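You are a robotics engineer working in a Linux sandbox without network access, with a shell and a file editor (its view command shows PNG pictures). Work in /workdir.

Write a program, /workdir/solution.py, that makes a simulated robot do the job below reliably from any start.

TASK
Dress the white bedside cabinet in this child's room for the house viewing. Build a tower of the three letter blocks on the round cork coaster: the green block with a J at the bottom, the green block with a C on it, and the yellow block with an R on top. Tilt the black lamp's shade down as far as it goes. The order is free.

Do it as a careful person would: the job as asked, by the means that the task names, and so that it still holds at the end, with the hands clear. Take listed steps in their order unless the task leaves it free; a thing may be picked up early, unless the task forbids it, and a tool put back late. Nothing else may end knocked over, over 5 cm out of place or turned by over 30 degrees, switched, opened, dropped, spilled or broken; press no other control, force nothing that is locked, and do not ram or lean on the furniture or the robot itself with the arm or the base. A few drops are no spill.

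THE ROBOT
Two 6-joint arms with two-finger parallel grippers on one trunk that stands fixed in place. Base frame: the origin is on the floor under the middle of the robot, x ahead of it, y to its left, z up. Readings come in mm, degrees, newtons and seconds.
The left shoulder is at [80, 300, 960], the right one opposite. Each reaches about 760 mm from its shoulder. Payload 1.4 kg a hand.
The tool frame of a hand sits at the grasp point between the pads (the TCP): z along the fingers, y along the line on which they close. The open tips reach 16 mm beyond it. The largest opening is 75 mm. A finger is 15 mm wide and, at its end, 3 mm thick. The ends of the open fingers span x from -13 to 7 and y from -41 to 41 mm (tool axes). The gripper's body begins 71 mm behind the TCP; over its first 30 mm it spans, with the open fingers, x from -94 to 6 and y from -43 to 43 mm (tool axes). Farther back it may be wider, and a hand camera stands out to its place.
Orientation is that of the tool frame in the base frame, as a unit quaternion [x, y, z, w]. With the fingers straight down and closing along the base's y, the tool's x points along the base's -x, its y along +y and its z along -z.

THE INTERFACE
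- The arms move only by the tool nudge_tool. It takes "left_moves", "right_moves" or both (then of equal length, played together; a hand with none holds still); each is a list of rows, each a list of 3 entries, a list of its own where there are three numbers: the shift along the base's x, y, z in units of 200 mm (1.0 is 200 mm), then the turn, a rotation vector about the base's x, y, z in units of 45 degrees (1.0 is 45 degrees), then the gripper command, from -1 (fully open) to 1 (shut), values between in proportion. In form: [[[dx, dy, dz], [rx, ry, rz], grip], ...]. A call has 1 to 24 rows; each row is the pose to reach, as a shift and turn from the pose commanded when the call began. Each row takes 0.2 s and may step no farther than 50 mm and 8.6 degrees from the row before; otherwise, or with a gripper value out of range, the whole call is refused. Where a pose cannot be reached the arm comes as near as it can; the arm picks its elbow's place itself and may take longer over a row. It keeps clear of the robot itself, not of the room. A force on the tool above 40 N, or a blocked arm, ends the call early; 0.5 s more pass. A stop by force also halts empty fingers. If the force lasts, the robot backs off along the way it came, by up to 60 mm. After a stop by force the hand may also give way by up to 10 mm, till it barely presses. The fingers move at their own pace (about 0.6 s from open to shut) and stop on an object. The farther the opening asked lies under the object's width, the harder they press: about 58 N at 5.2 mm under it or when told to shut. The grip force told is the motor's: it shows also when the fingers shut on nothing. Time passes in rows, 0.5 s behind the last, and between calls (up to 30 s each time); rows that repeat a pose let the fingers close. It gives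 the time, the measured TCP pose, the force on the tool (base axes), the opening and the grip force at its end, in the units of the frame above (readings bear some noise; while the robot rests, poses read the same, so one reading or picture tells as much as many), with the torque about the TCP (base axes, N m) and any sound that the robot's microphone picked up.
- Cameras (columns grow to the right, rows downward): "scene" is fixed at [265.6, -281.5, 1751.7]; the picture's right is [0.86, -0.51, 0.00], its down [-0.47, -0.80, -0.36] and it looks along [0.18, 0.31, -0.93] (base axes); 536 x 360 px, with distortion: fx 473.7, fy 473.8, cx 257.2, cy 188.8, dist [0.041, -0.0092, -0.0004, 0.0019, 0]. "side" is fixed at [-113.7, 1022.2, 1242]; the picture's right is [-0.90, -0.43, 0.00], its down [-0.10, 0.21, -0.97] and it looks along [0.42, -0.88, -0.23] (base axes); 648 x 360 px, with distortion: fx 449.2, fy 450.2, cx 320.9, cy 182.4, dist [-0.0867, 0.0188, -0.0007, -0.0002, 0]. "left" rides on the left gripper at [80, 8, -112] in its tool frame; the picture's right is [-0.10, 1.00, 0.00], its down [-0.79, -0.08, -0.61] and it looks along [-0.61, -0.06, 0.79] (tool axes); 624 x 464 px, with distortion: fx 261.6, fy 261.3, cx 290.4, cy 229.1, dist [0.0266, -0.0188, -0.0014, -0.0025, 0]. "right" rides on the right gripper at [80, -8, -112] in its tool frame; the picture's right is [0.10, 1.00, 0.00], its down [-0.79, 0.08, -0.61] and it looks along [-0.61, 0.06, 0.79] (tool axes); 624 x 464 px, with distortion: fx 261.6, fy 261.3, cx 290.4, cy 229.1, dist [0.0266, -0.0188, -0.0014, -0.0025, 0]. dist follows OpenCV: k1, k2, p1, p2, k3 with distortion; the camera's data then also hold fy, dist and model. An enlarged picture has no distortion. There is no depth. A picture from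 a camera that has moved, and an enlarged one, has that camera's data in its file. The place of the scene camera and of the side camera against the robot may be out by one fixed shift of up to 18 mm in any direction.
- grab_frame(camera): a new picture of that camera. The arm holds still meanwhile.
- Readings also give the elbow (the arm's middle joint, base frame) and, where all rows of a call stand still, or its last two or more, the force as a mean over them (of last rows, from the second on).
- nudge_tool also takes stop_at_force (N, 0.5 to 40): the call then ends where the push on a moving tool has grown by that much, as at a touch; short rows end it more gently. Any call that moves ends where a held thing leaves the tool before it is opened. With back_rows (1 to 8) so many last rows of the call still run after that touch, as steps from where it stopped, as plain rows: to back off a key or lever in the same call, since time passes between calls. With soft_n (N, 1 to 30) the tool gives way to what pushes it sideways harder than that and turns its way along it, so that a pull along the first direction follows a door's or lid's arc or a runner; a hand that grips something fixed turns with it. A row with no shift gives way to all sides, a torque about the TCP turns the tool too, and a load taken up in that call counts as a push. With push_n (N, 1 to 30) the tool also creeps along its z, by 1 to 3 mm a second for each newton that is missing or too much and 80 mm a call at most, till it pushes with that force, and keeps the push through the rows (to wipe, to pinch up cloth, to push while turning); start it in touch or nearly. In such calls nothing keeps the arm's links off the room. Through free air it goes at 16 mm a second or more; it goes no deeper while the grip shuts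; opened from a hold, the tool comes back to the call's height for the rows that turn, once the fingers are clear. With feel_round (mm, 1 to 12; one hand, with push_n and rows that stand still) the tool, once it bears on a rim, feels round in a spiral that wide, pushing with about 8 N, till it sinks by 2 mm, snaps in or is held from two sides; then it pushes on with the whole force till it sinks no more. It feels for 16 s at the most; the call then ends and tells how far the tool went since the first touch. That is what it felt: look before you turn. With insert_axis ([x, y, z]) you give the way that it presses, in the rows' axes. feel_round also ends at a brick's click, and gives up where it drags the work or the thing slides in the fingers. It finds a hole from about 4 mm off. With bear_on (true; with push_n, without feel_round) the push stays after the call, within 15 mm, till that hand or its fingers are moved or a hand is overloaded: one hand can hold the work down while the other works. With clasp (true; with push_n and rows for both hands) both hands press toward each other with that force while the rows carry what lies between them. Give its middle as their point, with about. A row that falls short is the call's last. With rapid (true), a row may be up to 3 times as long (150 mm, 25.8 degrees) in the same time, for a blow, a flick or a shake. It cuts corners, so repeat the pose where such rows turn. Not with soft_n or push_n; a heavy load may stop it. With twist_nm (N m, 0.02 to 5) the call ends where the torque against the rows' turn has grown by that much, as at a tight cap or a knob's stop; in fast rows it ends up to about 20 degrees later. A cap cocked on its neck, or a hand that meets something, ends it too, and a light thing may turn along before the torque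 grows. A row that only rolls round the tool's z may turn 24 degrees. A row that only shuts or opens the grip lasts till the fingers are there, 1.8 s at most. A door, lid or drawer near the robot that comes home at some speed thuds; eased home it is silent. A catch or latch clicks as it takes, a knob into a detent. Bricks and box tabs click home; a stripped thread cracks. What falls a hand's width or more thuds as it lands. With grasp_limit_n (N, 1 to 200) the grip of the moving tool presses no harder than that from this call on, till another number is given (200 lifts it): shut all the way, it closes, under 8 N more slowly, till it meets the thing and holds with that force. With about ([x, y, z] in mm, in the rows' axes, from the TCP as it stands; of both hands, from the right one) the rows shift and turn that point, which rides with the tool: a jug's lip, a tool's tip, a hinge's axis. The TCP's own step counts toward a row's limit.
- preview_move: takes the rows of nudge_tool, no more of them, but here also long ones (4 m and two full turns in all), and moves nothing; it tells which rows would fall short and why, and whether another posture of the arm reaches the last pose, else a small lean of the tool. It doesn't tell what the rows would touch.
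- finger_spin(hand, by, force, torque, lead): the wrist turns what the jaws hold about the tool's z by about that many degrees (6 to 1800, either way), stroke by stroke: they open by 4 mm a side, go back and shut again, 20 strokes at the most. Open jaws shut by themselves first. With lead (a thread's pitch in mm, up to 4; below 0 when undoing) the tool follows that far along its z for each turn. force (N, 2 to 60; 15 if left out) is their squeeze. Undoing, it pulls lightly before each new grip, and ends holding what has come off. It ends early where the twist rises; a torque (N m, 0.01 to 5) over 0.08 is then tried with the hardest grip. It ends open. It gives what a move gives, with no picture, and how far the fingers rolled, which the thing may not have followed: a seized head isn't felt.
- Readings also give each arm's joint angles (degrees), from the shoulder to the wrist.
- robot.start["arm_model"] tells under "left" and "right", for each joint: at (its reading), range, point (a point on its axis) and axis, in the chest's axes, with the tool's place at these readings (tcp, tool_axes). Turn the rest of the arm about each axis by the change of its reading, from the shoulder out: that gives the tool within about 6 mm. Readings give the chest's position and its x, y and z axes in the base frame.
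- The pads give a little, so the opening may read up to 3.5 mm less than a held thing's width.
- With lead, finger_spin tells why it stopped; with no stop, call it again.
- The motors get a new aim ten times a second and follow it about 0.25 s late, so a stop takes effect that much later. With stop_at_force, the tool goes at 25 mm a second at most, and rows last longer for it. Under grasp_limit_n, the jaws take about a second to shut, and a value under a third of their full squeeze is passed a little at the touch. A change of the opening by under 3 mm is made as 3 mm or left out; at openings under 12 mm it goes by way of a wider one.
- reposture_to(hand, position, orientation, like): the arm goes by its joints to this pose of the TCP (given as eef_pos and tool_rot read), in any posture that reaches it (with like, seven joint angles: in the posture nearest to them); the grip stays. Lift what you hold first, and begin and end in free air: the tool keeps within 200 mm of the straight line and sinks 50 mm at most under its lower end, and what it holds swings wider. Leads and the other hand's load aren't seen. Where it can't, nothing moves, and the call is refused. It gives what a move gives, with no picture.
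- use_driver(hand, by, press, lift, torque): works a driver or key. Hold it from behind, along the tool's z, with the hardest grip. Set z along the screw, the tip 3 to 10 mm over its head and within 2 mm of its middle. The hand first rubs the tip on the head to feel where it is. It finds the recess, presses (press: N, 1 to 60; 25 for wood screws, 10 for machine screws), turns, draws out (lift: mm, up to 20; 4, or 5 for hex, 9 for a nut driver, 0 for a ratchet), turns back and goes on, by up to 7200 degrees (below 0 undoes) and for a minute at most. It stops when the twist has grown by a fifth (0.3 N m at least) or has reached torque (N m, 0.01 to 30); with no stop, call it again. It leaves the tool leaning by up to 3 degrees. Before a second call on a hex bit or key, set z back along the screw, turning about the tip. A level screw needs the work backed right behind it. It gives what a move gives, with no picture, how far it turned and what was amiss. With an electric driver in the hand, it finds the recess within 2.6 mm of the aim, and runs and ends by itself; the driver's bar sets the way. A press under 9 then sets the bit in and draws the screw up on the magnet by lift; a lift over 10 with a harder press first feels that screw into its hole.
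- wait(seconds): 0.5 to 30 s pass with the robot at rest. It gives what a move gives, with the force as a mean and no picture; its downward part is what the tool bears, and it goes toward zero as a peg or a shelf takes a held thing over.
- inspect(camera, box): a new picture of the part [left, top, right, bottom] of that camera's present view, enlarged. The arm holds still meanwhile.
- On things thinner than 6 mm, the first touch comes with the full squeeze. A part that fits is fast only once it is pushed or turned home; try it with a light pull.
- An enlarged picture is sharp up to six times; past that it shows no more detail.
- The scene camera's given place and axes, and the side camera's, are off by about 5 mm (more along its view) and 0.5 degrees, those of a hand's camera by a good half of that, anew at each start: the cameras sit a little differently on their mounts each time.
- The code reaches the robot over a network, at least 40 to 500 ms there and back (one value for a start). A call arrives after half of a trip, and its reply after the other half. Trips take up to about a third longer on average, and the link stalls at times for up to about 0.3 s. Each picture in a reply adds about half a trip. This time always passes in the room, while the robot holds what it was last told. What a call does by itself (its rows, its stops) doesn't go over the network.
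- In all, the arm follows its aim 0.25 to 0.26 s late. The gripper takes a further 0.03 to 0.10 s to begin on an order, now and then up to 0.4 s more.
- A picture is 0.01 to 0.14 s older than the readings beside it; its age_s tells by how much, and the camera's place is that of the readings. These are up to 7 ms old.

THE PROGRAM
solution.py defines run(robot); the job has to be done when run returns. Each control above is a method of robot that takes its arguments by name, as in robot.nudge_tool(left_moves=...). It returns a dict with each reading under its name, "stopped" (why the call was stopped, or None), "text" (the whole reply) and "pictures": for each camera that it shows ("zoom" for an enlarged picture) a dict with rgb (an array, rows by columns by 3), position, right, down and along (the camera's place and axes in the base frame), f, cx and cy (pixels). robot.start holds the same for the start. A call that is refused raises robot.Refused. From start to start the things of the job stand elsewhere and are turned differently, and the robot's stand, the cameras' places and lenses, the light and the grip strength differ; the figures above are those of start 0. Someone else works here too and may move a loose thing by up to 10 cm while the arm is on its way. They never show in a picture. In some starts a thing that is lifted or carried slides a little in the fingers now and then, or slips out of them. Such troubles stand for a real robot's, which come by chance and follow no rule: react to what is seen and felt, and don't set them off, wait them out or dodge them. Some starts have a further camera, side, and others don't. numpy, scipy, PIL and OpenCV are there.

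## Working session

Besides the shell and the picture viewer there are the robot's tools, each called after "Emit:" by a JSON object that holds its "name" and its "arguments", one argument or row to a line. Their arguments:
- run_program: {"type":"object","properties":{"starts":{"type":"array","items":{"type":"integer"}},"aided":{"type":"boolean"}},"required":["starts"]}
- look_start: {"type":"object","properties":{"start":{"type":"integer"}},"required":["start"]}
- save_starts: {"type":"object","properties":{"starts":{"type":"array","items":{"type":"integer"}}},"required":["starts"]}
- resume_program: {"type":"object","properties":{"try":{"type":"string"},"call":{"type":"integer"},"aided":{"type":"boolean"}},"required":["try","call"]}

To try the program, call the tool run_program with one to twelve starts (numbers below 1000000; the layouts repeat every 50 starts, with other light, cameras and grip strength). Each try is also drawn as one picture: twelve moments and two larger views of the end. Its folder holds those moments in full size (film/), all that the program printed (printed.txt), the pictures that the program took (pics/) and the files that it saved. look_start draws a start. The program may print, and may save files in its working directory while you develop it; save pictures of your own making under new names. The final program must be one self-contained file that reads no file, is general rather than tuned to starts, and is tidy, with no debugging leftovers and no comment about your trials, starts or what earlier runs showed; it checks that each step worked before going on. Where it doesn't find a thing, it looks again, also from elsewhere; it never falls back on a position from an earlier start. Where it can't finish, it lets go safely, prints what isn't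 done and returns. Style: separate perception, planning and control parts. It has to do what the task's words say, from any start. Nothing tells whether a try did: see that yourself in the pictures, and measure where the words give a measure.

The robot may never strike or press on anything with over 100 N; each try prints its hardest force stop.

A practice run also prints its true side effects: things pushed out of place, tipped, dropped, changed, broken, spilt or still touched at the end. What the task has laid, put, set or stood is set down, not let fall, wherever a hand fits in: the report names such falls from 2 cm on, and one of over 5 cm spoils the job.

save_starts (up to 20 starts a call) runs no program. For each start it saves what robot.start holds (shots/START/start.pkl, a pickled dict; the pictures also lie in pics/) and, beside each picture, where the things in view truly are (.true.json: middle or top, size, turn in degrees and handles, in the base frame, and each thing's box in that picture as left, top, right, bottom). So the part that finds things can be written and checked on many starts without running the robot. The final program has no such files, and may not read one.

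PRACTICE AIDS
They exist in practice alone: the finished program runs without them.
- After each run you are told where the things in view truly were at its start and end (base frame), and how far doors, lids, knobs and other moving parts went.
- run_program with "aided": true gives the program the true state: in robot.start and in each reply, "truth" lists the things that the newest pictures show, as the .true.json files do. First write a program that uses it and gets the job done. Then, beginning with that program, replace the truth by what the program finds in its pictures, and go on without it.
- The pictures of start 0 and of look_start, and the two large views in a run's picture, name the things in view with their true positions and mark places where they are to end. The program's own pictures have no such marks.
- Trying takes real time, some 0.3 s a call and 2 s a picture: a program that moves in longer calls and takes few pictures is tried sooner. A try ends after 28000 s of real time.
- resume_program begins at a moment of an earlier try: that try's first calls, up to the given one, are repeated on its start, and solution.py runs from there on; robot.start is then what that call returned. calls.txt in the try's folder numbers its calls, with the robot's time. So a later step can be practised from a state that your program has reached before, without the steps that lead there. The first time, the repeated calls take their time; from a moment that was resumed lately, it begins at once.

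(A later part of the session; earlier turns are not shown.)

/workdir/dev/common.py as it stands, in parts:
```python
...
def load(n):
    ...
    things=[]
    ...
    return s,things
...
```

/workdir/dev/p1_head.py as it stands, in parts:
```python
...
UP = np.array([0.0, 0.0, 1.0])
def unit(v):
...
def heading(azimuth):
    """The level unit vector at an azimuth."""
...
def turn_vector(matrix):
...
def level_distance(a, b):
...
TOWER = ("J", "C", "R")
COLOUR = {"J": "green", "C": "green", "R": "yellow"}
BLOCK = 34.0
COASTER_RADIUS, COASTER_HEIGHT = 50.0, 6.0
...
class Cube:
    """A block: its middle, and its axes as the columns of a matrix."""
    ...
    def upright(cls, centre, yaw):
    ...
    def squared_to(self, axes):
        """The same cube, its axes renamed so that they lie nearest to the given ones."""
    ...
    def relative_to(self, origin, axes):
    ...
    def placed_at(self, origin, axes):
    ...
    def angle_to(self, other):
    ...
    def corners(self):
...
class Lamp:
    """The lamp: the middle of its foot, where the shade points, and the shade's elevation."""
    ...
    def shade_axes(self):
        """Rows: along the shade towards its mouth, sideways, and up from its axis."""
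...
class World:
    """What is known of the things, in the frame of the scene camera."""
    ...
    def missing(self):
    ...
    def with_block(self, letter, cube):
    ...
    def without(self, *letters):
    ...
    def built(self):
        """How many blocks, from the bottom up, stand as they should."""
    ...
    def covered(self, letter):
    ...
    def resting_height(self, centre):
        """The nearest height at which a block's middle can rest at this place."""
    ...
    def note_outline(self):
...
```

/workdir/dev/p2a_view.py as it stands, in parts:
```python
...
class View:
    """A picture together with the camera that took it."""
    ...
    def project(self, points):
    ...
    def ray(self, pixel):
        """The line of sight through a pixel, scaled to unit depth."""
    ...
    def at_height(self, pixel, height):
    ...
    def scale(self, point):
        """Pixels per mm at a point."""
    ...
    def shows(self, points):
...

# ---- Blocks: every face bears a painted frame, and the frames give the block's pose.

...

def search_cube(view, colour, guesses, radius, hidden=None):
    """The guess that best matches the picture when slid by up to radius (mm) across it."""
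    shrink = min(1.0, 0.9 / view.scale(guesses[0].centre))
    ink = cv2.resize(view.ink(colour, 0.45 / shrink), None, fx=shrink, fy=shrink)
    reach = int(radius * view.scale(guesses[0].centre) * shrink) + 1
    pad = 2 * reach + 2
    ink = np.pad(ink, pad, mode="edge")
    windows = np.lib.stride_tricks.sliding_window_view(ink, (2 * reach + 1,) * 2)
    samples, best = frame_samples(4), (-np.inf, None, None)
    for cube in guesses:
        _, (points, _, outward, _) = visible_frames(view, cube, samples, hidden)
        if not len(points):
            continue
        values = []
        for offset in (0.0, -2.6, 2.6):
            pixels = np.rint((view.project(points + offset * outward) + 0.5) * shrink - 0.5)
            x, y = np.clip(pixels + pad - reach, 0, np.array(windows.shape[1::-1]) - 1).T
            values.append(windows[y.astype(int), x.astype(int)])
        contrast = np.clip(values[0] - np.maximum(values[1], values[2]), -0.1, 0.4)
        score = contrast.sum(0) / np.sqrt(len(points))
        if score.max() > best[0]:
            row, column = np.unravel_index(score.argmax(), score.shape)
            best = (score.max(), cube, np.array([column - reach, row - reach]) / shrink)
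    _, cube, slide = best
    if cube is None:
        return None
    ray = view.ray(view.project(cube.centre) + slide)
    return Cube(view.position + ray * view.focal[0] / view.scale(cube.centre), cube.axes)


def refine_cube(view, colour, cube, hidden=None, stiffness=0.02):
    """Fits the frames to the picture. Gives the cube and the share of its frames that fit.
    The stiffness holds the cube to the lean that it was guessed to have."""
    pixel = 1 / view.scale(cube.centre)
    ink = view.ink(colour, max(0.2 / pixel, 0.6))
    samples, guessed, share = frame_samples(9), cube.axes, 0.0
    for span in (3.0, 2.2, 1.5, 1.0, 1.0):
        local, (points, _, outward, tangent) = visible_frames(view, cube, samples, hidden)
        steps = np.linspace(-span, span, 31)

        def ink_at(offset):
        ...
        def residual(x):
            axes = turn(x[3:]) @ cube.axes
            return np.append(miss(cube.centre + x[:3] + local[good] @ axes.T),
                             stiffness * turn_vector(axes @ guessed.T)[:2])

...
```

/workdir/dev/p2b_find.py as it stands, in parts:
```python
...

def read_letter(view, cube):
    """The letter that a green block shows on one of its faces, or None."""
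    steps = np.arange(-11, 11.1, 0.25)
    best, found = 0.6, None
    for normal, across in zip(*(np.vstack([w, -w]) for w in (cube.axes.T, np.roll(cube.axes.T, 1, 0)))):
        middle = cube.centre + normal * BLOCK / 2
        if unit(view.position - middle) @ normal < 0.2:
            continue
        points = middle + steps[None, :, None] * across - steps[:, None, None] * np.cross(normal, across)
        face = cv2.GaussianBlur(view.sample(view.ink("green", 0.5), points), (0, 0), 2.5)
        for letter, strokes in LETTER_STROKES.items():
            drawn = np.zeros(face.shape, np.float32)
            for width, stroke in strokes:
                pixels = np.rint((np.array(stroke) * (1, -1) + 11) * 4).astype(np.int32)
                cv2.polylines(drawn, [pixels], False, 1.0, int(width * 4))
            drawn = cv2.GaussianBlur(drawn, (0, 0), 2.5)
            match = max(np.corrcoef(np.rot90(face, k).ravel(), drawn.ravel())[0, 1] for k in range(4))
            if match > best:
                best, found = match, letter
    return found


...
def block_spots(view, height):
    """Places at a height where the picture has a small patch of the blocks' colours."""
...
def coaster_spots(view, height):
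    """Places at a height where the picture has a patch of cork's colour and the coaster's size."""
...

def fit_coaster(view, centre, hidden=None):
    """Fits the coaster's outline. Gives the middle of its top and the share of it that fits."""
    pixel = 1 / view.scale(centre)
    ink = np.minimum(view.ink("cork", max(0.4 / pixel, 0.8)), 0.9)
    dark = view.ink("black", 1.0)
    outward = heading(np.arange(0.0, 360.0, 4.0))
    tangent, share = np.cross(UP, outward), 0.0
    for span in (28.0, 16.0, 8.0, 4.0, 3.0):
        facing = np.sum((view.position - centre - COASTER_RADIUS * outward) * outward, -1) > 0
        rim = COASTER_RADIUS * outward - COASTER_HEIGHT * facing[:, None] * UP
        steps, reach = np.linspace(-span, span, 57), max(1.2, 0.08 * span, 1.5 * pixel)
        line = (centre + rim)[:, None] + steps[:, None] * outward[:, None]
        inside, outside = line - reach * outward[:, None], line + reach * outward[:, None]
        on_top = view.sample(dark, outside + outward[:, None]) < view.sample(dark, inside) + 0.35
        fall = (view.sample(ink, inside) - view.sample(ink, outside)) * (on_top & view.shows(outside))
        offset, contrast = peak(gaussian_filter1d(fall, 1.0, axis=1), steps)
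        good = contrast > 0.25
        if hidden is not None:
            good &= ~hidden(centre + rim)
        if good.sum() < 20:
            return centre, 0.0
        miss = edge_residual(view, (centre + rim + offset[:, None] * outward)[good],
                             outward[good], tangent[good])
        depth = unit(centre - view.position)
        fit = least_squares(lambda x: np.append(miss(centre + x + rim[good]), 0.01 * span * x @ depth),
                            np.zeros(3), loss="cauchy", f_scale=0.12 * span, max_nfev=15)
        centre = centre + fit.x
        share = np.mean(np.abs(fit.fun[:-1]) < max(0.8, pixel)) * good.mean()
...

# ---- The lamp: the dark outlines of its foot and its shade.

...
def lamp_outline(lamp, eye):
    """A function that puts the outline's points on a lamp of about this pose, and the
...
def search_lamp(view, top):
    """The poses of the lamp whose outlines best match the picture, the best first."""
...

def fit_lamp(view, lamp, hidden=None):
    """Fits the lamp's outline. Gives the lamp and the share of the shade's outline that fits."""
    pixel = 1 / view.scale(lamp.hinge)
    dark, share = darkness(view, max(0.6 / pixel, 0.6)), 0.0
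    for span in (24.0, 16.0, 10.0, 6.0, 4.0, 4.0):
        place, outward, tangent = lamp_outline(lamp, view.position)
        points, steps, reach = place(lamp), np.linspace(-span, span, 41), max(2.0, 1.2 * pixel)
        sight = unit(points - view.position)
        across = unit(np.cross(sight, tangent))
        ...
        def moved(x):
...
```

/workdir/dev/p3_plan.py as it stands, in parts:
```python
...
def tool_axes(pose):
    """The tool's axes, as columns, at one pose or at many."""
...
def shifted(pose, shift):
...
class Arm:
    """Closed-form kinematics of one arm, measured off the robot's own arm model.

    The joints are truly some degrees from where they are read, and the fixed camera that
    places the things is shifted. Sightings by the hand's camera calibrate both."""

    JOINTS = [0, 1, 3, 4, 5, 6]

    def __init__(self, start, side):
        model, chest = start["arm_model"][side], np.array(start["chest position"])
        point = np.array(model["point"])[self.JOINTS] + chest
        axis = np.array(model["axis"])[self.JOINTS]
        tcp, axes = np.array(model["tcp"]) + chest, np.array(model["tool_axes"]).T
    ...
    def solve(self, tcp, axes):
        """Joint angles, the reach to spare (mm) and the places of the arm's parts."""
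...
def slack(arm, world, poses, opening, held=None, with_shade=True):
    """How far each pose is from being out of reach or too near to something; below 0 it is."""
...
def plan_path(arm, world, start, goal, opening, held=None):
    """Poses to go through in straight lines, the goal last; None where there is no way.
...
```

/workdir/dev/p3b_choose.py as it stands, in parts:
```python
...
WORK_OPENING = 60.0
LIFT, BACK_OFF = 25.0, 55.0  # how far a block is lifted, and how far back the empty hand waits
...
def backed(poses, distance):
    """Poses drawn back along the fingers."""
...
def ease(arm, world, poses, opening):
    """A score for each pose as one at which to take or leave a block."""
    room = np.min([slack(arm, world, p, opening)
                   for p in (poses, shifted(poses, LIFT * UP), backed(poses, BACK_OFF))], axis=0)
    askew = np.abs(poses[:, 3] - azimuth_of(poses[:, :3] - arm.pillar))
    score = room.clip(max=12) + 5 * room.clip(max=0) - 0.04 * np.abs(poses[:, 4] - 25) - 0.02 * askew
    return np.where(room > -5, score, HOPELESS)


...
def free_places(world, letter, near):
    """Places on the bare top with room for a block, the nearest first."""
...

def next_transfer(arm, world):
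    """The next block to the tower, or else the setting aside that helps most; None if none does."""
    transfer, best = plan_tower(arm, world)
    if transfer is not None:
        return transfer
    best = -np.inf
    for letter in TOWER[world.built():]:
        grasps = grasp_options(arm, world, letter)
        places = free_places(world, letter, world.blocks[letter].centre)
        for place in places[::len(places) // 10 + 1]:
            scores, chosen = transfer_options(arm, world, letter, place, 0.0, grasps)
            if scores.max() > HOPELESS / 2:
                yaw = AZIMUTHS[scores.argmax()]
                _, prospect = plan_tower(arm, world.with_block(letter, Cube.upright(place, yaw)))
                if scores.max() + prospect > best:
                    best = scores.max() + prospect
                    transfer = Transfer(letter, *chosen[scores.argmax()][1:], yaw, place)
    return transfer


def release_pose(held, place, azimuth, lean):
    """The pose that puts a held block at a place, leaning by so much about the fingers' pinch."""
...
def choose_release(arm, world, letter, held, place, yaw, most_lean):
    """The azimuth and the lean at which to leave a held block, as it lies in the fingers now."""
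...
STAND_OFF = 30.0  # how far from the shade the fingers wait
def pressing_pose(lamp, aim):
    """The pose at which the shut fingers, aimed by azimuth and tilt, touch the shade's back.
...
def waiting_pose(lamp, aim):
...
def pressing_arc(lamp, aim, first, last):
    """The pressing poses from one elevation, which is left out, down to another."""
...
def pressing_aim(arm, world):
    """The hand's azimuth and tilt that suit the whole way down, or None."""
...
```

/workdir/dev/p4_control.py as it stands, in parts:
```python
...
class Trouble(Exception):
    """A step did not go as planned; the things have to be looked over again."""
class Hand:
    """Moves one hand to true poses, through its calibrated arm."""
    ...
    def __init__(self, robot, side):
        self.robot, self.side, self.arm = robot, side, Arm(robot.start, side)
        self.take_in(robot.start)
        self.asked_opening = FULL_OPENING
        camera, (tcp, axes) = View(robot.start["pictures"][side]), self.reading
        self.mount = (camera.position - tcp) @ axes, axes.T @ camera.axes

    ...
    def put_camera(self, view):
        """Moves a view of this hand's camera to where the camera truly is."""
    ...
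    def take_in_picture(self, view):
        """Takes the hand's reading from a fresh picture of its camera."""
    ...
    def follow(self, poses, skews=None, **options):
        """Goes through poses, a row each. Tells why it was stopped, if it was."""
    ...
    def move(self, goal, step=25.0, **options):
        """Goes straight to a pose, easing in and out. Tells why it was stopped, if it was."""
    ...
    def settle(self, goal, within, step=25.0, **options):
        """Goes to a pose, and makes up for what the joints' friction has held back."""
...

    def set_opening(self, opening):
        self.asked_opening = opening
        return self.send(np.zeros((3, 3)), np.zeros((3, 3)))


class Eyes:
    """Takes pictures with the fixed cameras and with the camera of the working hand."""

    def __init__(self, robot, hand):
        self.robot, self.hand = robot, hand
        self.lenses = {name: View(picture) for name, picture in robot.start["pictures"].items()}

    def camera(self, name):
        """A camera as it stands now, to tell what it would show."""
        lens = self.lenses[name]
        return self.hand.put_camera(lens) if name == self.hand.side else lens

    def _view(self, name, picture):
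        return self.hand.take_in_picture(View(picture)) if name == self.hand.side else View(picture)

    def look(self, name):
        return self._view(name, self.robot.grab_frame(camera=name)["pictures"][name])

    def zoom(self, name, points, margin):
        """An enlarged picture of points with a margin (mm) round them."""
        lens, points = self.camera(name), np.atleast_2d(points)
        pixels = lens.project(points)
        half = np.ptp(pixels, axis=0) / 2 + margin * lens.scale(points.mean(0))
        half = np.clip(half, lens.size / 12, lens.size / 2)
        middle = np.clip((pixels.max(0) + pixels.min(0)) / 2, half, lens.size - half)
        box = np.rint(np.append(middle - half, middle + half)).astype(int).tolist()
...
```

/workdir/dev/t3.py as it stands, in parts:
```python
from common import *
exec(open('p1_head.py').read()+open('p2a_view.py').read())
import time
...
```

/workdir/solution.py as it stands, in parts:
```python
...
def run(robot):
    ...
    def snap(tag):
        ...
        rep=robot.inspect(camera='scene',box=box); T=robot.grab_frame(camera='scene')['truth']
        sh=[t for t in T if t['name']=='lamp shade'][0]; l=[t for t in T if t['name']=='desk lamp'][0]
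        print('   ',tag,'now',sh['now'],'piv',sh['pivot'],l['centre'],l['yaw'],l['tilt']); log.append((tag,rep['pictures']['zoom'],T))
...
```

```bash
cd /workdir/dev; sed -i 's/score = room.clip(max=12) + 5/score = room.clip(max=10) + 5/' p3b_choose.py
python - <<'EOF'
s=open('p4_control.py').read()
a=s.index("class Eyes:")
open('p4_control.py','w').write(s[:a])
s=open('p2a_view.py').read()
s=s.replace('''# ---- Blocks: every face''','''def hidden_by(view, cubes):
    """A function that tells which points these blocks hide from the camera."""
    def hidden(points):
        sight = unit(view.position - points)[:, None] * np.arange(1.5, 150.0, 3.0)[:, None]
        behind = [(cube.distance(points[:, None] + sight) < 0.5).any(1) for cube in cubes]
        return np.any(behind + [np.zeros(len(points), bool)], axis=0)
    return hidden


# ---- Blocks: every face''')
s=s.replace('''    if hidden is not None:
        seen &= ~hidden(placed[0])
''','''    seen[seen] = ~hidden(placed[0][seen])
''')
s=s.replace("def search_cube(view, colour, guesses, radius, hidden=None):","def search_cube(view, colour, guesses, radius, hidden):")
s=s.replace("def refine_cube(view, colour, cube, hidden=None, stiffness=0.02):","def refine_cube(view, colour, cube, hidden):")
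s=s.replace('''Gives the cube and the share of its frames that fit.
    The stiffness holds the cube to the lean that it was guessed to have."""''','''Gives the cube and the share of its frames that fit."""''')
s=s.replace("stiffness * turn_vector","0.02 * turn_vector")
s=s.rstrip('\n')+'''


def find_cube(view, colour, guesses, radius, others):
    """The block of a colour near the guesses, among other blocks; None if none is there."""
    hidden = hidden_by(view, others)
    cube = search_cube(view, colour, guesses, radius, hidden)
    if cube is None:
        return None
    cube, share = refine_cube(view, colour, cube, hidden)
    return cube if share > 0.4 else None


'''
open('p2a_view.py','w').write(s)
s=open('p2b_find.py').read()
s=s.replace("def fit_coaster(view, centre, hidden=None):","def fit_coaster(view, centre, hidden):")
s=s.replace('''        good = contrast > 0.25
        if hidden is not None:
            good &= ~hidden(centre + rim)
''','''        good = (contrast > 0.25) & ~hidden(centre + rim)
''')
s=s.replace("def fit_lamp(view, lamp, hidden=None):","def fit_lamp(view, lamp):")
s=s.replace('''        if hidden is not None:
            good &= ~hidden(points)
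''','')
s=s.replace('''# ---- The lamp: the dark''','''def find_coaster(view, guess, cubes):
    centre, share = fit_coaster(view, guess, hidden_by(view, cubes))
    return centre if share > 0.3 else None


# ---- The lamp: the dark''')
s=s.rstrip('\n')+'\n\n\n'
open('p2b_find.py','w').write(s)
EOF
cat > p2c_eyes.py <<'EOF'
# ---- Looking: pictures taken and turned into the places of things.

def any_yaw(centre):
    return [Cube.upright(centre, yaw) for yaw in np.arange(0.0, 90.0, 6.0)]


def at_rest(world, cube, view):
    """A sighted block put at the height at which it must rest, and upright unless it leans."""
    rise = world.resting_height(cube.centre) - cube.centre[2]
    sight = unit(cube.centre - view.position)
    centre = cube.centre + rise * (UP + sight[2] * sight * (1, 1, 0))
    return Cube.upright(centre, cube.yaw) if cube.lean < 6 else Cube(centre + 2 * UP, cube.axes)


class Eyes:
    """Looks with the fixed cameras and with the camera of the working hand."""

    def __init__(self, robot, hand):
        self.robot, self.hand = robot, hand
        self.lenses = {name: View(picture) for name, picture in robot.start["pictures"].items()}
        self.top_measured = False

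    def lens(self, camera):
        """A camera as it stands now, to tell what it would show."""
        lens = self.lenses[camera]
        return self.hand.put_camera(lens) if camera == self.hand.side else lens

    def _view(self, camera, picture):
        view = View(picture)
        return self.hand.take_in_picture(view) if camera == self.hand.side else view

    def look(self, camera):
        return self._view(camera, self.robot.grab_frame(camera=camera)["pictures"][camera])

    def zoom(self, camera, points, margin):
        """An enlarged picture of points with a margin (mm) round them."""
        lens, points = self.lens(camera), np.atleast_2d(points)
        pixels = lens.project(points)
        half = np.ptp(pixels, axis=0) / 2 + margin * lens.scale(points.mean(0))
        half = np.clip(half, lens.size / 12, lens.size / 2)
        middle = np.clip((pixels.max(0) + pixels.min(0)) / 2, half, lens.size - half)
        box = np.rint(np.append(middle - half, middle + half)).astype(int).tolist()
        return self._view(camera, self.robot.inspect(camera=camera, box=box)["pictures"]["zoom"])

    def search(self, camera, world, before):
        """Adds to a world what this camera shows of the things that are missing in it.
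        They are sought first where they were in the world before, then all over."""
        view, heights = self.look(camera), []
        if world.coaster is None:
            spots = [] if before.coaster is None else [before.coaster]
            for spot in spots + coaster_spots(view, world.top + COASTER_HEIGHT):
                zoom = self.zoom(camera, spot, COASTER_RADIUS + 30)
                world.coaster = find_coaster(zoom, spot, before.blocks.values())
                if world.coaster is not None:
                    heights.append(world.coaster[2] - COASTER_HEIGHT)
                    break
        found = self.search_blocks(camera, view, world, before)
        heights += [cube.centre[2] - BLOCK / 2 for cube in found.values()]
        if heights and not self.top_measured:
            world.top, self.top_measured = float(np.median(heights)), True
        if world.coaster is not None:
            world.coaster = view.at_height(view.project(world.coaster), world.top + COASTER_HEIGHT)
        world.blocks.update({letter: at_rest(world, cube, view) for letter, cube in found.items()})
        if world.lamp is None:
            lamp, share = max((fit_lamp(view, lamp) for lamp in search_lamp(view, world.top)),
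                              key=lambda fit: fit[1])
            world.lamp = self.lamp(camera, lamp) if share > 0.4 else None

    def search_blocks(self, camera, view, world, before):
        """The missing blocks that a camera shows, by their letters."""
        blocks, unread = dict(world.blocks), []
        for letter in TOWER[::-1]:
            cube = before.blocks.get(letter)
            if letter in blocks or cube is None or not view.shows(cube.centre):
                continue
            if camera == self.hand.side or not replace(before, blocks={**blocks, letter: cube}).covered(letter):
                zoom = self.zoom(camera, cube.centre, 45)
                seen = find_cube(zoom, COLOUR[letter], [cube], 14, blocks.values())
                if seen is not None and (letter == "R" or read_letter(zoom, seen) in (letter, None)):
                    blocks[letter] = seen
        for spot in block_spots(view, world.top + 25):
            known = list(blocks.values()) + unread
            if len(known) >= len(TOWER) or hidden_by(view, known)((spot + 3 * view.ray(view.project(spot)) * 20)[None])[0]:
                continue
            zoom = self.zoom(camera, spot, 45)
            for colour in ("green", "yellow"):
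                guesses = [cube for level in range(3) for cube in any_yaw(
                    view.at_height(view.project(spot), world.top + (level + 0.6) * BLOCK))]
                cube = find_cube(zoom, colour, guesses, 28, known)
                if cube is not None and all(c.distance(cube.centre) > 8 for c in known):
                    letter = read_letter(zoom, cube) if colour == "green" else "R"
                    if letter is None:
                        unread.append(cube)
                    else:
                        blocks.setdefault(letter, cube)
                    break
        left = [letter for letter in "JC" if letter not in blocks]
        if len(left) == len(unread) == 1:
            blocks[left[0]] = unread[0]
        return {letter: cube for letter, cube in blocks.items() if letter not in world.blocks}

    def lamp(self, camera, guess):
        """The lamp near a guess, or None."""
        outline = lamp_outline(guess, self.lens(camera).position)[0](guess)
        lamp, share = fit_lamp(self.zoom(camera, outline, 25), guess)
        return lamp if share > 0.5 else None

    def block(self, camera, world, letter, radius):
        """A known block as a camera shows it now, within a radius of its place; or None."""
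        known = world.blocks[letter]
        zoom = self.zoom(camera, known.corners(), radius)
        guesses = [known.turned(UP * yaw) for yaw in (0.0, -5.0, 5.0)]
        seen = find_cube(zoom, COLOUR[letter], guesses, radius, world.without(letter).blocks.values())
        if seen is None or (letter != "R" and read_letter(zoom, seen) not in (letter, None)):
            return None
        return seen.squared_to(known.axes)

    def load(self, world, letter, held, below=None):
        """In one picture of the hand's camera: the held block in the tool's axes, and the thing
        below it (a letter or "coaster") as a cube. Each is None if it is not seen."""
        points = held.placed_at(*self.hand.place).corners()
        if below is not None:
            points = np.vstack([points, self.extent(world, below)])
        zoom = self.zoom(self.hand.side, points, 14)
        cube, pinch = held.placed_at(*self.hand.place), self.hand.place[1][:, 1]
        guesses = [cube.turned(axis * angle) for axis in (pinch, UP) for angle in range(-42, 43, 6)]
        seen = find_cube(zoom, COLOUR[letter], guesses, 14, [])
        if seen is None:
            return None, None
        support = None if below is None else self.support(zoom, world, below, [seen])
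        return seen.squared_to(cube.axes).relative_to(*self.hand.place), support

    @staticmethod
    def extent(world, name):
        if name == "coaster":
            return world.coaster + COASTER_RADIUS * heading(np.arange(0.0, 360.0, 30.0))
        return world.blocks[name].corners()

    @staticmethod
    def support(view, world, name, above):
        """The coaster or a block of the tower under other blocks, as a cube; or None."""
        others = above + list(world.without(name).blocks.values())
        if name == "coaster":
            centre = find_coaster(view, world.coaster, others)
            return None if centre is None else Cube.upright(centre, 0.0)
        seen = find_cube(view, COLOUR[name], [world.blocks[name]], 14, others)
        return None if seen is None else seen.squared_to(world.blocks[name].axes)

    def measure_tower(self, world, height):
        """Measures in one picture how each of the lowest blocks stands on what is under it.
        Tells whether they were all seen."""
        names = ("coaster",) + TOWER[:height]
        zoom = self.zoom(self.hand.side, np.vstack([self.extent(world, name) for name in names]), 14)
        seen = [self.support(zoom, world, name, []) for name in names]
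        if any(cube is None for cube in seen):
            return False
        for letter, lower, upper in zip(TOWER, seen, seen[1:]):
            offset = (upper.centre - lower.centre) * (1, 1, 0)
            world.blocks[letter] = at_rest(world, Cube(world.seat(letter) + offset, upper.axes), zoom)
        return True


EOF
cat > p5_job.py <<'EOF'
# ======================================================================================
# The job
# ======================================================================================

LOOKOUTS = np.array([(350, 320, 930, -35, 42), (400, 330, 950, -60, 45), (350, 220, 900, -10, 45),
                     (330, 120, 880, -25, 50)], float)
MOST_STEPS = 24


@dataclass
class Load:
    """The block in the fingers: its pose in the tool's axes, and where it was taken."""
    letter: str
    held: Cube
    origin: Cube


class Job:
    """Builds the tower, tilts the shade, and looks everything over when a step fails."""

    def __init__(self, robot):
        self.hand, self.idle_hand = Hand(robot, "left"), Hand(robot, "right")
        self.arm, self.eyes = self.hand.arm, Eyes(robot, self.hand)
        self.world, self.load = World(), None
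        self.lowest = None  # the shade's elevation as seen at its stop
        self.gate = 14.0  # a thing seen farther than this from its place has been moved

    def run(self):
        """Gives what is left undone."""
        self.idle_hand.move(shifted(self.idle_hand.pose, (-70, -100, 40)))
        surveyed = False
        for _ in range(MOST_STEPS):
            try:
                self.clear_hand()
                if not surveyed:
                    self.survey()
                    if not self.undone():
                        return []
                if self.world.built() < len(TOWER):
                    self.move_block()
                elif not self.shade_down():
                    self.tilt_shade()
                surveyed = bool(self.undone())
            except Trouble as trouble:
                print(f"Looking again: {trouble}.")
                surveyed = False
        return self.give_up()

    def shade_down(self):
        lamp = self.world.lamp
        return lamp is not None and self.lowest is not None and lamp.elevation < self.lowest + 3

    def undone(self):
        tasks = [f"block {letter} is not in the tower" for letter in TOWER[self.world.built():]]
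        return tasks + ([] if self.shade_down() else ["the shade is not all the way down"])

    def give_up(self):
        try:
            self.clear_hand()
            self.travel(LOOKOUTS[0])
        except Trouble as trouble:
            print(f"The hand stays where it is: {trouble}.")
        return self.undone() or ["the last check did not pass"]

    # ---- Moving

    def go(self, goal, within, **options):
        stopped = self.hand.settle(goal, within, **options)
        if stopped:
            raise Trouble(f"the arm was stopped ({stopped})")

    def travel(self, goal):
        held = self.load and self.load.held
        path = plan_path(self.arm, self.world, self.hand.pose, goal, self.hand.opening, held)
        if path is None:
            raise Trouble("there is no clear way for the hand")
        for pose in path:
            self.go(pose, 5.0)

    # ---- Looking the things over

    def survey(self):
        """Finds all things anew, and calibrates the arm against them."""
        found = World(self.world.top, outline=self.world.outline)
        for lookout in LOOKOUTS if self.world.lamp else LOOKOUTS[:2]:
            self.travel(lookout)
            self.eyes.search("scene", found, self.world)
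            registered = self.register(found)
            for camera in ["left"] * registered + ["side"] * ("side" in self.eyes.lenses):
                if found.missing():
                    self.eyes.search(camera, found, self.world)
            self.world.lamp = found.lamp or self.world.lamp
            if self.arm.sightings and not found.missing():
                break
        else:
            raise Trouble("not found: " + ", ".join(found.missing() or ["a block to go by"]))
        if found.outline is None:
            found.note_outline()
        self.world = found
        stacked = [k for k in TOWER if level_distance(found.blocks[k].centre, found.coaster) < 25]
        if stacked and tuple(stacked) == TOWER[:len(stacked)]:
            self.eyes.measure_tower(found, len(stacked))

    def register(self, world):
        """Calibrates the arm on a block that the scene camera shows unmoved before and after."""
        lens = self.eyes.lens("left")
        for letter in sorted(world.blocks, key=lambda k: -lens.scale(world.blocks[k].centre)):
            known = world.blocks[letter]
            if not lens.shows(known.centre):
                continue
            seen = self.eyes.block("left", world, letter, 30 if self.arm.sightings else 75)
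            again = seen and self.eyes.block("scene", world, letter, 20)
            if again and level_distance(at_rest(world, again, self.eyes.lens("scene")).centre, known.centre) < 4:
                self.calibrate(seen, known)
                return True
        return False

    def calibrate(self, seen, known, turned=True):
        weight = float(turned and known.lean < 1)
        self.arm.calibrate(self.hand.reading, seen, known, [1, 1, 1, weight, weight, weight])

    def take_sighting(self, name, seen, known):
        """Calibrates the arm on a thing that is where it was; else it has been moved."""
        if seen is None:
            raise Trouble(f"{name} is not where it was")
        turned = name != "coaster"
        if np.linalg.norm(seen.centre - known.centre) > self.gate or (turned and seen.angle_to(known) > self.gate / 2):
            self.gate += 3.0
            raise Trouble(f"{name} has shifted")
        self.calibrate(seen, known, turned)

    # ---- Blocks

    def move_block(self):
        transfer = next_transfer(self.arm, self.world)
        if transfer is None:
            raise Trouble("the next block cannot be reached")
        self.pick(transfer)
        if transfer.place is None:
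            self.stack(transfer.yaw)
        else:
            self.set_aside(transfer.place, transfer.yaw)

    def pick(self, transfer):
        """Comes down on a block in stages, looking at it each time, and lifts it."""
        letter, known = transfer.letter, self.world.blocks[transfer.letter]
        self.hand.set_opening(transfer.opening)
        self.travel(backed(transfer.grasp, BACK_OFF))
        for _ in range(8):
            self.take_sighting(letter, self.eyes.block("left", self.world, letter, 22), known)
            miss = (transfer.grasp - self.hand.pose)[:3] @ tool_axes(transfer.grasp)
            aside, ahead = np.hypot(miss[0], miss[1]), miss[2]
            if aside < 3.0 and abs(ahead) < 3.0:
                break
            distance = ahead if aside > 6 and ahead > 20 else 28.0 if ahead > 38 else 0.0
            self.hand.settle(backed(transfer.grasp, distance), 2.0, step=12.0, stop_at_force=22)
        else:
            raise Trouble(f"the fingers do not get round {letter}")
        self.hand.set_opening(0.0)
        self.load = Load(letter, known.relative_to(*self.hand.place), known)
        self.world = self.world.without(letter)
        self.check_grip()
        self.go(shifted(self.hand.pose, LIFT * UP), 5.0, step=12.0)
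        self.look_at_load()

    def check_grip(self):
        if not BLOCK - 6 < self.hand.opening < 1.5 * BLOCK:
            raise Trouble(f"{self.load.letter} is not in the fingers")

    def look_at_load(self, below=None):
        """Measures how the block lies in the fingers, and the thing under it."""
        self.check_grip()
        held, support = self.eyes.load(self.world, self.load.letter, self.load.held, below)
        if held is None:
            raise Trouble(f"{self.load.letter} is not seen in the fingers")
        self.load.held = held
        if below == "coaster":
            self.take_sighting(below, support, Cube.upright(self.world.coaster, 0.0))
        elif below:
            self.take_sighting(below, support, self.world.blocks[below])

    def carry_over(self, place, yaw, most_lean):
        """Brings the held block over a place. Gives the azimuth and the lean to leave it at."""
        aim = choose_release(self.arm, self.world, self.load.letter, self.load.held, place, yaw, most_lean)
        if aim is None:
            raise Trouble(f"{self.load.letter} cannot be set down as it is held")
        self.travel(shifted(release_pose(self.load.held, place, *aim), LIFT * UP))
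        return aim

    def stack(self, yaw):
        """Lowers the held block onto its seat in stages, looking at both each time."""
        letter = self.load.letter
        seat, below = self.world.seat(letter), (("coaster",) + TOWER)[TOWER.index(letter)]
        aim, planned = None, self.load.held
        for look in range(14):
            if aim is None or self.load.held.angle_to(planned) > 4:
                aim, planned = self.carry_over(seat, yaw, 4.0), self.load.held
            else:
                goal = release_pose(self.load.held, seat, *aim)
                aside, gap = level_distance(goal, self.hand.pose), (self.hand.pose - goal)[2]
                lined_up = aside < 1.6 + 0.2 * look
                if lined_up and gap < 0.6 + 0.1 * look:
                    break
                if gap < 13 and lined_up:
                    stopped = self.hand.move(shifted(goal, -1.5 * UP), step=4.0)
                else:
                    stopped = self.hand.settle(shifted(goal, 7.0 * UP), 1.2, step=8.0)
                if stopped:
                    raise Trouble(f"the arm was stopped ({stopped})")
            self.look_at_load(below)
        else:
            raise Trouble(f"{letter} does not come to rest on its seat")
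        self.let_go(seat)
        if not self.eyes.measure_tower(self.world, TOWER.index(letter) + 1):
            raise Trouble(f"{letter} is not seen in the tower")

    def set_aside(self, place, yaw):
        """Sets the held block down on the bare top."""
        aim = self.carry_over(place, yaw, 24.0)
        self.go(shifted(release_pose(self.load.held, place, *aim), -3.0 * UP), 4.0, step=6.0)
        self.let_go(place)

    def let_go(self, place):
        """Opens the fingers and draws them back from the block."""
        yaw = self.load.held.placed_at(*self.hand.place).yaw
        self.world, self.load = self.world.with_block(self.load.letter, Cube.upright(place, yaw)), None
        self.hand.set_opening(WORK_OPENING)
        self.go(backed(self.hand.pose, BACK_OFF), 6.0, step=10.0)

    def clear_hand(self):
        """After a failed step: puts back what the fingers hold, or leaves a dropped block be."""
        if self.load is None:
            return
        self.hand.set_opening(0.0)
        if self.hand.opening < BLOCK - 6:
            self.load = None
            self.go(backed(shifted(self.hand.pose, 10 * UP), 30), 6.0)
            self.hand.set_opening(WORK_OPENING)
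            return
        origin = self.load.origin
        for place in [origin.centre, *free_places(self.world, self.load.letter, origin.centre)]:
            if choose_release(self.arm, self.world, self.load.letter, self.load.held, place, 0.0, 24.0) is not None:
                return self.set_aside(place, origin.yaw)
        raise Trouble("there is no place for the held block")

    # ---- The shade

    def look_at_lamp(self, elevation):
        lamp = self.eyes.lamp("scene", replace(self.world.lamp, elevation=elevation))
        if lamp is None:
            raise Trouble("the lamp is not where it was")
        return lamp

    def tilt_shade(self):
        """Presses the shade down, the last part in small steps, until it gives way no more."""
        aim = pressing_aim(self.arm, self.world)
        if aim is None:
            raise Trouble("the shade cannot be reached")
        self.hand.set_opening(0.0)
        self.travel(waiting_pose(self.world.lamp, aim))
        lamp = self.look_at_lamp(self.world.lamp.elevation)
        if level_distance(lamp.hinge, self.world.lamp.hinge) > 10:
            raise Trouble("the lamp has been moved")
        self.world.lamp, stalls = lamp, 0
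        try:
            self.press(pressing_arc(lamp, aim, lamp.elevation + 12, min(lamp.elevation, -20.0)))
            self.world.lamp = seen = self.look_at_lamp(min(lamp.elevation, -20.0))
            for _ in range(16):
                last = seen.elevation
                step = np.clip(last - Lamp.LOWEST - 6, 3.0, 24.0)
                arc = pressing_arc(lamp, aim, last, last - step)
                self.press(arc + self.hand.pose - pressing_pose(replace(lamp, elevation=last), aim))
                self.world.lamp = seen = self.look_at_lamp(max(last - step, Lamp.LOWEST))
                stalls = stalls + 1 if seen.elevation > last - 0.8 else 0
                dragged = level_distance(seen.foot, lamp.foot) > 4
                if dragged or stalls >= (2 if seen.elevation < Lamp.LOWEST + 5 else 6):
                    break
        finally:
            self.hand.settle(shifted(self.hand.pose, STAND_OFF * self.world.lamp.shade_axes()[2]), 6.0)
        if seen.elevation > Lamp.LOWEST + 5:
            raise Trouble("the shade has not come down to its stop")
        self.lowest = seen.elevation

    def press(self, poses):
        for part in np.array_split(poses, len(poses) // Hand.MOST_ROWS + 1):
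            stopped = self.hand.follow(part)
            if stopped:
                raise Trouble(f"the arm was stopped ({stopped})")


def run(robot):
    undone = Job(robot).run()
    print("Not done: " + "; ".join(undone) + "." if undone else "The tower stands and the shade is down.")
EOF
cat > build.sh <<'EOF'
#!/bin/bash
# build.sh final | dev
cd /workdir/dev
cat p1_head.py p2a_view.py p2b_find.py p2c_eyes.py p3_plan.py p3b_choose.py p4_control.py p5_job.py > /workdir/dev/built.py
if [ "$1" = final ]; then cp built.py ../solution.py; else cat built.py hooks.py > ../solution.py; fi
python -m py_compile ../solution.py && wc -l ../solution.py
EOF
chmod +x build.sh
cat > hooks.py <<'EOF'


# ---------------- dev hooks ----------------
import sys as _sys, pickle as _pickle, time as _time, traceback as _tb
np.set_printoptions(precision=1, suppress=True, linewidth=200)
_S = dict(n=0, pic=0, t=0.0, truth=None)
class _Robot:
    def __init__(self, r): self._r = r; self.start = r.start; self.Refused = r.Refused
    def __getattr__(self, name):
        f = getattr(self._r, name)
        def call(**k):
            rep = f(**k); _S['n'] += 1; _S['t'] = rep.get('t', _S['t'])
            if rep.get('truth'): _S['truth'] = rep['truth']
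            if name in ('inspect', 'grab_frame'):
                _S['pic'] += 1; p = list(rep['pictures'].values())[0]
            if rep.get('stopped'): print('   !! stopped', name, rep['stopped'], '|', rep['text'][:300].replace('\n', ' '))
            return rep
        return call
def _fmt(x):
    if isinstance(x, Cube): return f'Cube({x.centre} yaw {x.yaw:.1f} lean {x.lean:.1f})'
    if isinstance(x, Lamp): return f'Lamp({x.foot} az {x.azimuth:.1f} el {x.elevation:.1f})'
    if isinstance(x, (tuple, list)): return '(' + ', '.join(_fmt(y) for y in x) + ')'
    if isinstance(x, dict): return '{' + ', '.join(f'{k}: {_fmt(y)}' for k, y in x.items()) + '}'
    if isinstance(x, float): return f'{x:.2f}'
    return str(x)
def _P(*a): print(f"[{_S['n']:3d} {_S['t']:5.0f}s]", *[_fmt(x) for x in a], flush=True)
def _after(owner, name, f):
    g = globals(); old = g[name] if owner is None else getattr(owner, name)
    def new(*a, **k):
        r = old(*a, **k); f(r, *a, **k); return r
    if owner is None: g[name] = new
    else: setattr(owner, name, new)
def _before(owner, name, f):
    old = getattr(owner, name)
    def new(*a, **k):
        f(*a, **k); return old(*a, **k)
    setattr(owner, name, new)
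_FITS = []
def _keep(kind, view, args, r):
    v = object.__new__(View); v.__dict__.update(view.__dict__); d = dict(v.__dict__); d['rgb'] = None
    _FITS.append((kind, _S['n'], d, args, r))
_PICS = {}
def _plain(x):
    if isinstance(x, Cube): return ('Cube', x.centre, x.axes)
    if isinstance(x, Lamp): return ('Lamp', x.foot, x.azimuth, x.elevation)
    if isinstance(x, (str, float, int, np.ndarray, type(None))): return x
    return [_plain(y) for y in x]
def _rec(kind):
    def f(r, view, *a):
        _PICS[_S['n']] = view.rgb.astype(np.uint8); _keep(kind, view, _plain(a), _plain(r))
    return f
for _k in ('find_cube', 'find_coaster', 'fit_lamp'): _after(None, _k, _rec(_k))
_after(None, 'refine_cube', lambda r, v, col, *a: _P('     cube', col, r[0], 'q', float(r[1])))
_after(None, 'fit_coaster', lambda r, *a: _P('     coaster', r[0], 'q', float(r[1])))
_after(None, 'read_letter', lambda r, *a: _P('     letter', r))
_after(Eyes, 'lamp', lambda r, e, *a: _P('     lamp', r, 'F', e.hand.force, [(t['now']) for t in _S['truth'] or [] if t['name'] == 'lamp shade']))
_after(Eyes, 'search', lambda r, e, cam, w, b: _P('  search', cam, 'top', w.top, 'co', w.coaster, w.blocks, w.lamp))
_after(Eyes, 'measure_tower', lambda r, e, w, h: _P('  tower', r, [w.blocks[k].centre - w.seat(k) for k in TOWER[:h]], [w.blocks[k].yaw for k in TOWER[:h]]))
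_after(Eyes, 'load', lambda r, e, w, l, held, below=None: _P('   held', r[0] and (r[0].centre, turn_vector(r[0].axes @ held.axes.T)), 'open', e.hand.opening,
       'rel', r[1] and r[0].placed_at(*e.hand.place).centre - r[1].centre, 'F', e.hand.force))
_before(Job, 'calibrate', lambda j, seen, known, turned=True: _P('   miss', seen.centre - known.centre, turn_vector(seen.squared_to(known.axes).axes @ known.axes.T)))
_after(Job, 'calibrate', lambda r, j, *a: _P('    cal', j.arm.offsets, j.arm.shift, 'pose', j.hand.pose))
_after(Hand, 'move', lambda r, h, goal, *a, **k: _P('    move', goal, 'err', h.pose - goal, 'F', h.force))
_after(Hand, 'set_opening', lambda r, h, o: _P('    open', o, h.opening))
_after(None, 'next_transfer', lambda r, *a: _P('TRANSFER', r))
for _k in ('survey', 'stack', 'set_aside', 'tilt_shade', 'let_go'): _before(Job, _k, lambda *a, _k=_k: _P(_k.upper()))
_run = run
def run(robot):
    out = _sys.stdout; _sys.stdout = open('out.txt', 'w'); t0 = _time.process_time()
    try: _run(_Robot(robot))
    except Exception: print(_tb.format_exc())
    _P('END pics', _S['pic'], 'cpu', _time.process_time() - t0)
    _sys.stdout.close(); _sys.stdout = out
    _pickle.dump((_FITS, _PICS), open('fits.pkl', 'wb'))
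    print(''.join(l for l in open('out.txt') if not l.startswith(('[', '   !!')))[-700:])
EOF
./build.sh dev; df -h /workdir | tail -1
```

```text
1656 ../solution.py
/dev/vda        252G  1.8G   80G   3% /
```

```bash
cd /workdir/dev; python - <<'EOF'
from common import *
exec(open('built.py').read())
s,T=load(0); arm=Arm(s,'left')
print(slack(arm,World(),LOOKOUTS,75)); print(np.round(arm.solve(LOOKOUTS[:,:3],tool_axes(LOOKOUTS))[0])); print(arm.limits)
EOF
```

```text
[72.72520489 57.24350185 43.92702812 36.80639999]
[[ 16. -14. 120.  45. -31.  43.]
 [ 19.   7.  94.  68. -44.  75.]
 [-18. -19. 134.  20.   5.  -5.]
 [-37. -11. 138.   4.   9.  -8.]]
[[-173.00048953  147.99951047]
 [ -87.98435614  118.01564386]
 [ -11.77302555  161.22697445]
 [ -74.23835313  101.76164687]
 [ -87.99869707   88.00130293]
 [-118.00485759  117.99514241]]
```

Emit:
{"name": "run_program", "arguments": {
  "starts": [0],
  "aided": true
}}

```text
start 0: the program ran to its end; ended at 1040 s after 719 calls; force stops 0; side effects: none; picture: runs/009_start0/film.png
truly, at the start (base frame, mm): letter block middle [434.0, 170.0, 737.0], turned 178.0 degrees; coaster top [529.0, 49.0, 726.0], turned -19.0 degrees; letter block middle [556.0, 186.0, 737.0], turned -46.0 degrees; letter block middle [403.0, -147.0, 737.0], turned -125.0 degrees; lamp shade middle [547.0, -100.0, 1045.0], turned to 33.0 degrees (shut -30.0, open 35.0); desk lamp middle [560.0, -195.0, 871.0], turned -82.0 degrees; lamp switch middle [559.0, -191.0, 1037.0], turned to 90.0 degrees (shut 0.0, open 90.0); coaster middle [529.0, 49.0, 723.0], turned -19.0 degrees
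truly, at the end (base frame, mm): letter block middle [556.0, 44.0, 743.0], turned 141.0 degrees; coaster top [550.0, 49.0, 726.0], turned -19.0 degrees; letter block middle [556.0, 43.0, 777.0], turned -39.0 degrees; letter block middle [557.0, 44.0, 811.0], turned -128.0 degrees; lamp shade middle [548.0, -103.0, 984.0], turned to -30.0 degrees (shut -30.0, open 35.0); desk lamp middle [560.0, -195.0, 871.0], turned -82.0 degrees; lamp switch middle [554.0, -152.0, 1063.0], turned to 90.0 degrees (shut 0.0, open 90.0); coaster middle [550.0, 49.0, 723.0], turned -19.0 degrees
truly, parts that move: lamp shade turns from -30 (shut) to 35 (open) degrees: 33 at the start, -30 to 33 on the way, -30 at the end; lamp switch turns from 0 (shut) to 90 (open) degrees: 90 at the start, 90 to 90 on the way, 90 at the end; cabinet left door turns from 0 (shut) to 105 (open) degrees: 0 at the start, 0 to 0 on the way, 0 at the end; tide pools book cover turns from 0 (shut) to 180 (open) degrees: -0 at the start, -0 to -0 on the way, -0 at the end; cabinet right door turns from 0 (shut) to 105 (open) degrees: 0 at the start, 0 to 0 on the way, 0 at the end
Looking again: J does not come to rest on its seat.
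Looking again: J does not come to rest on its seat.
Looking again: J does not come to rest on its seat.
Looking again: J does not come to rest on its seat.
Looking again: J does not come to rest on its seat.
Looking again: J does not come to rest on its seat.
Looking again: J does not come to rest on its seat.
Looking again: J does not come to rest on its seat.
The tower stands and the shade is down.
```

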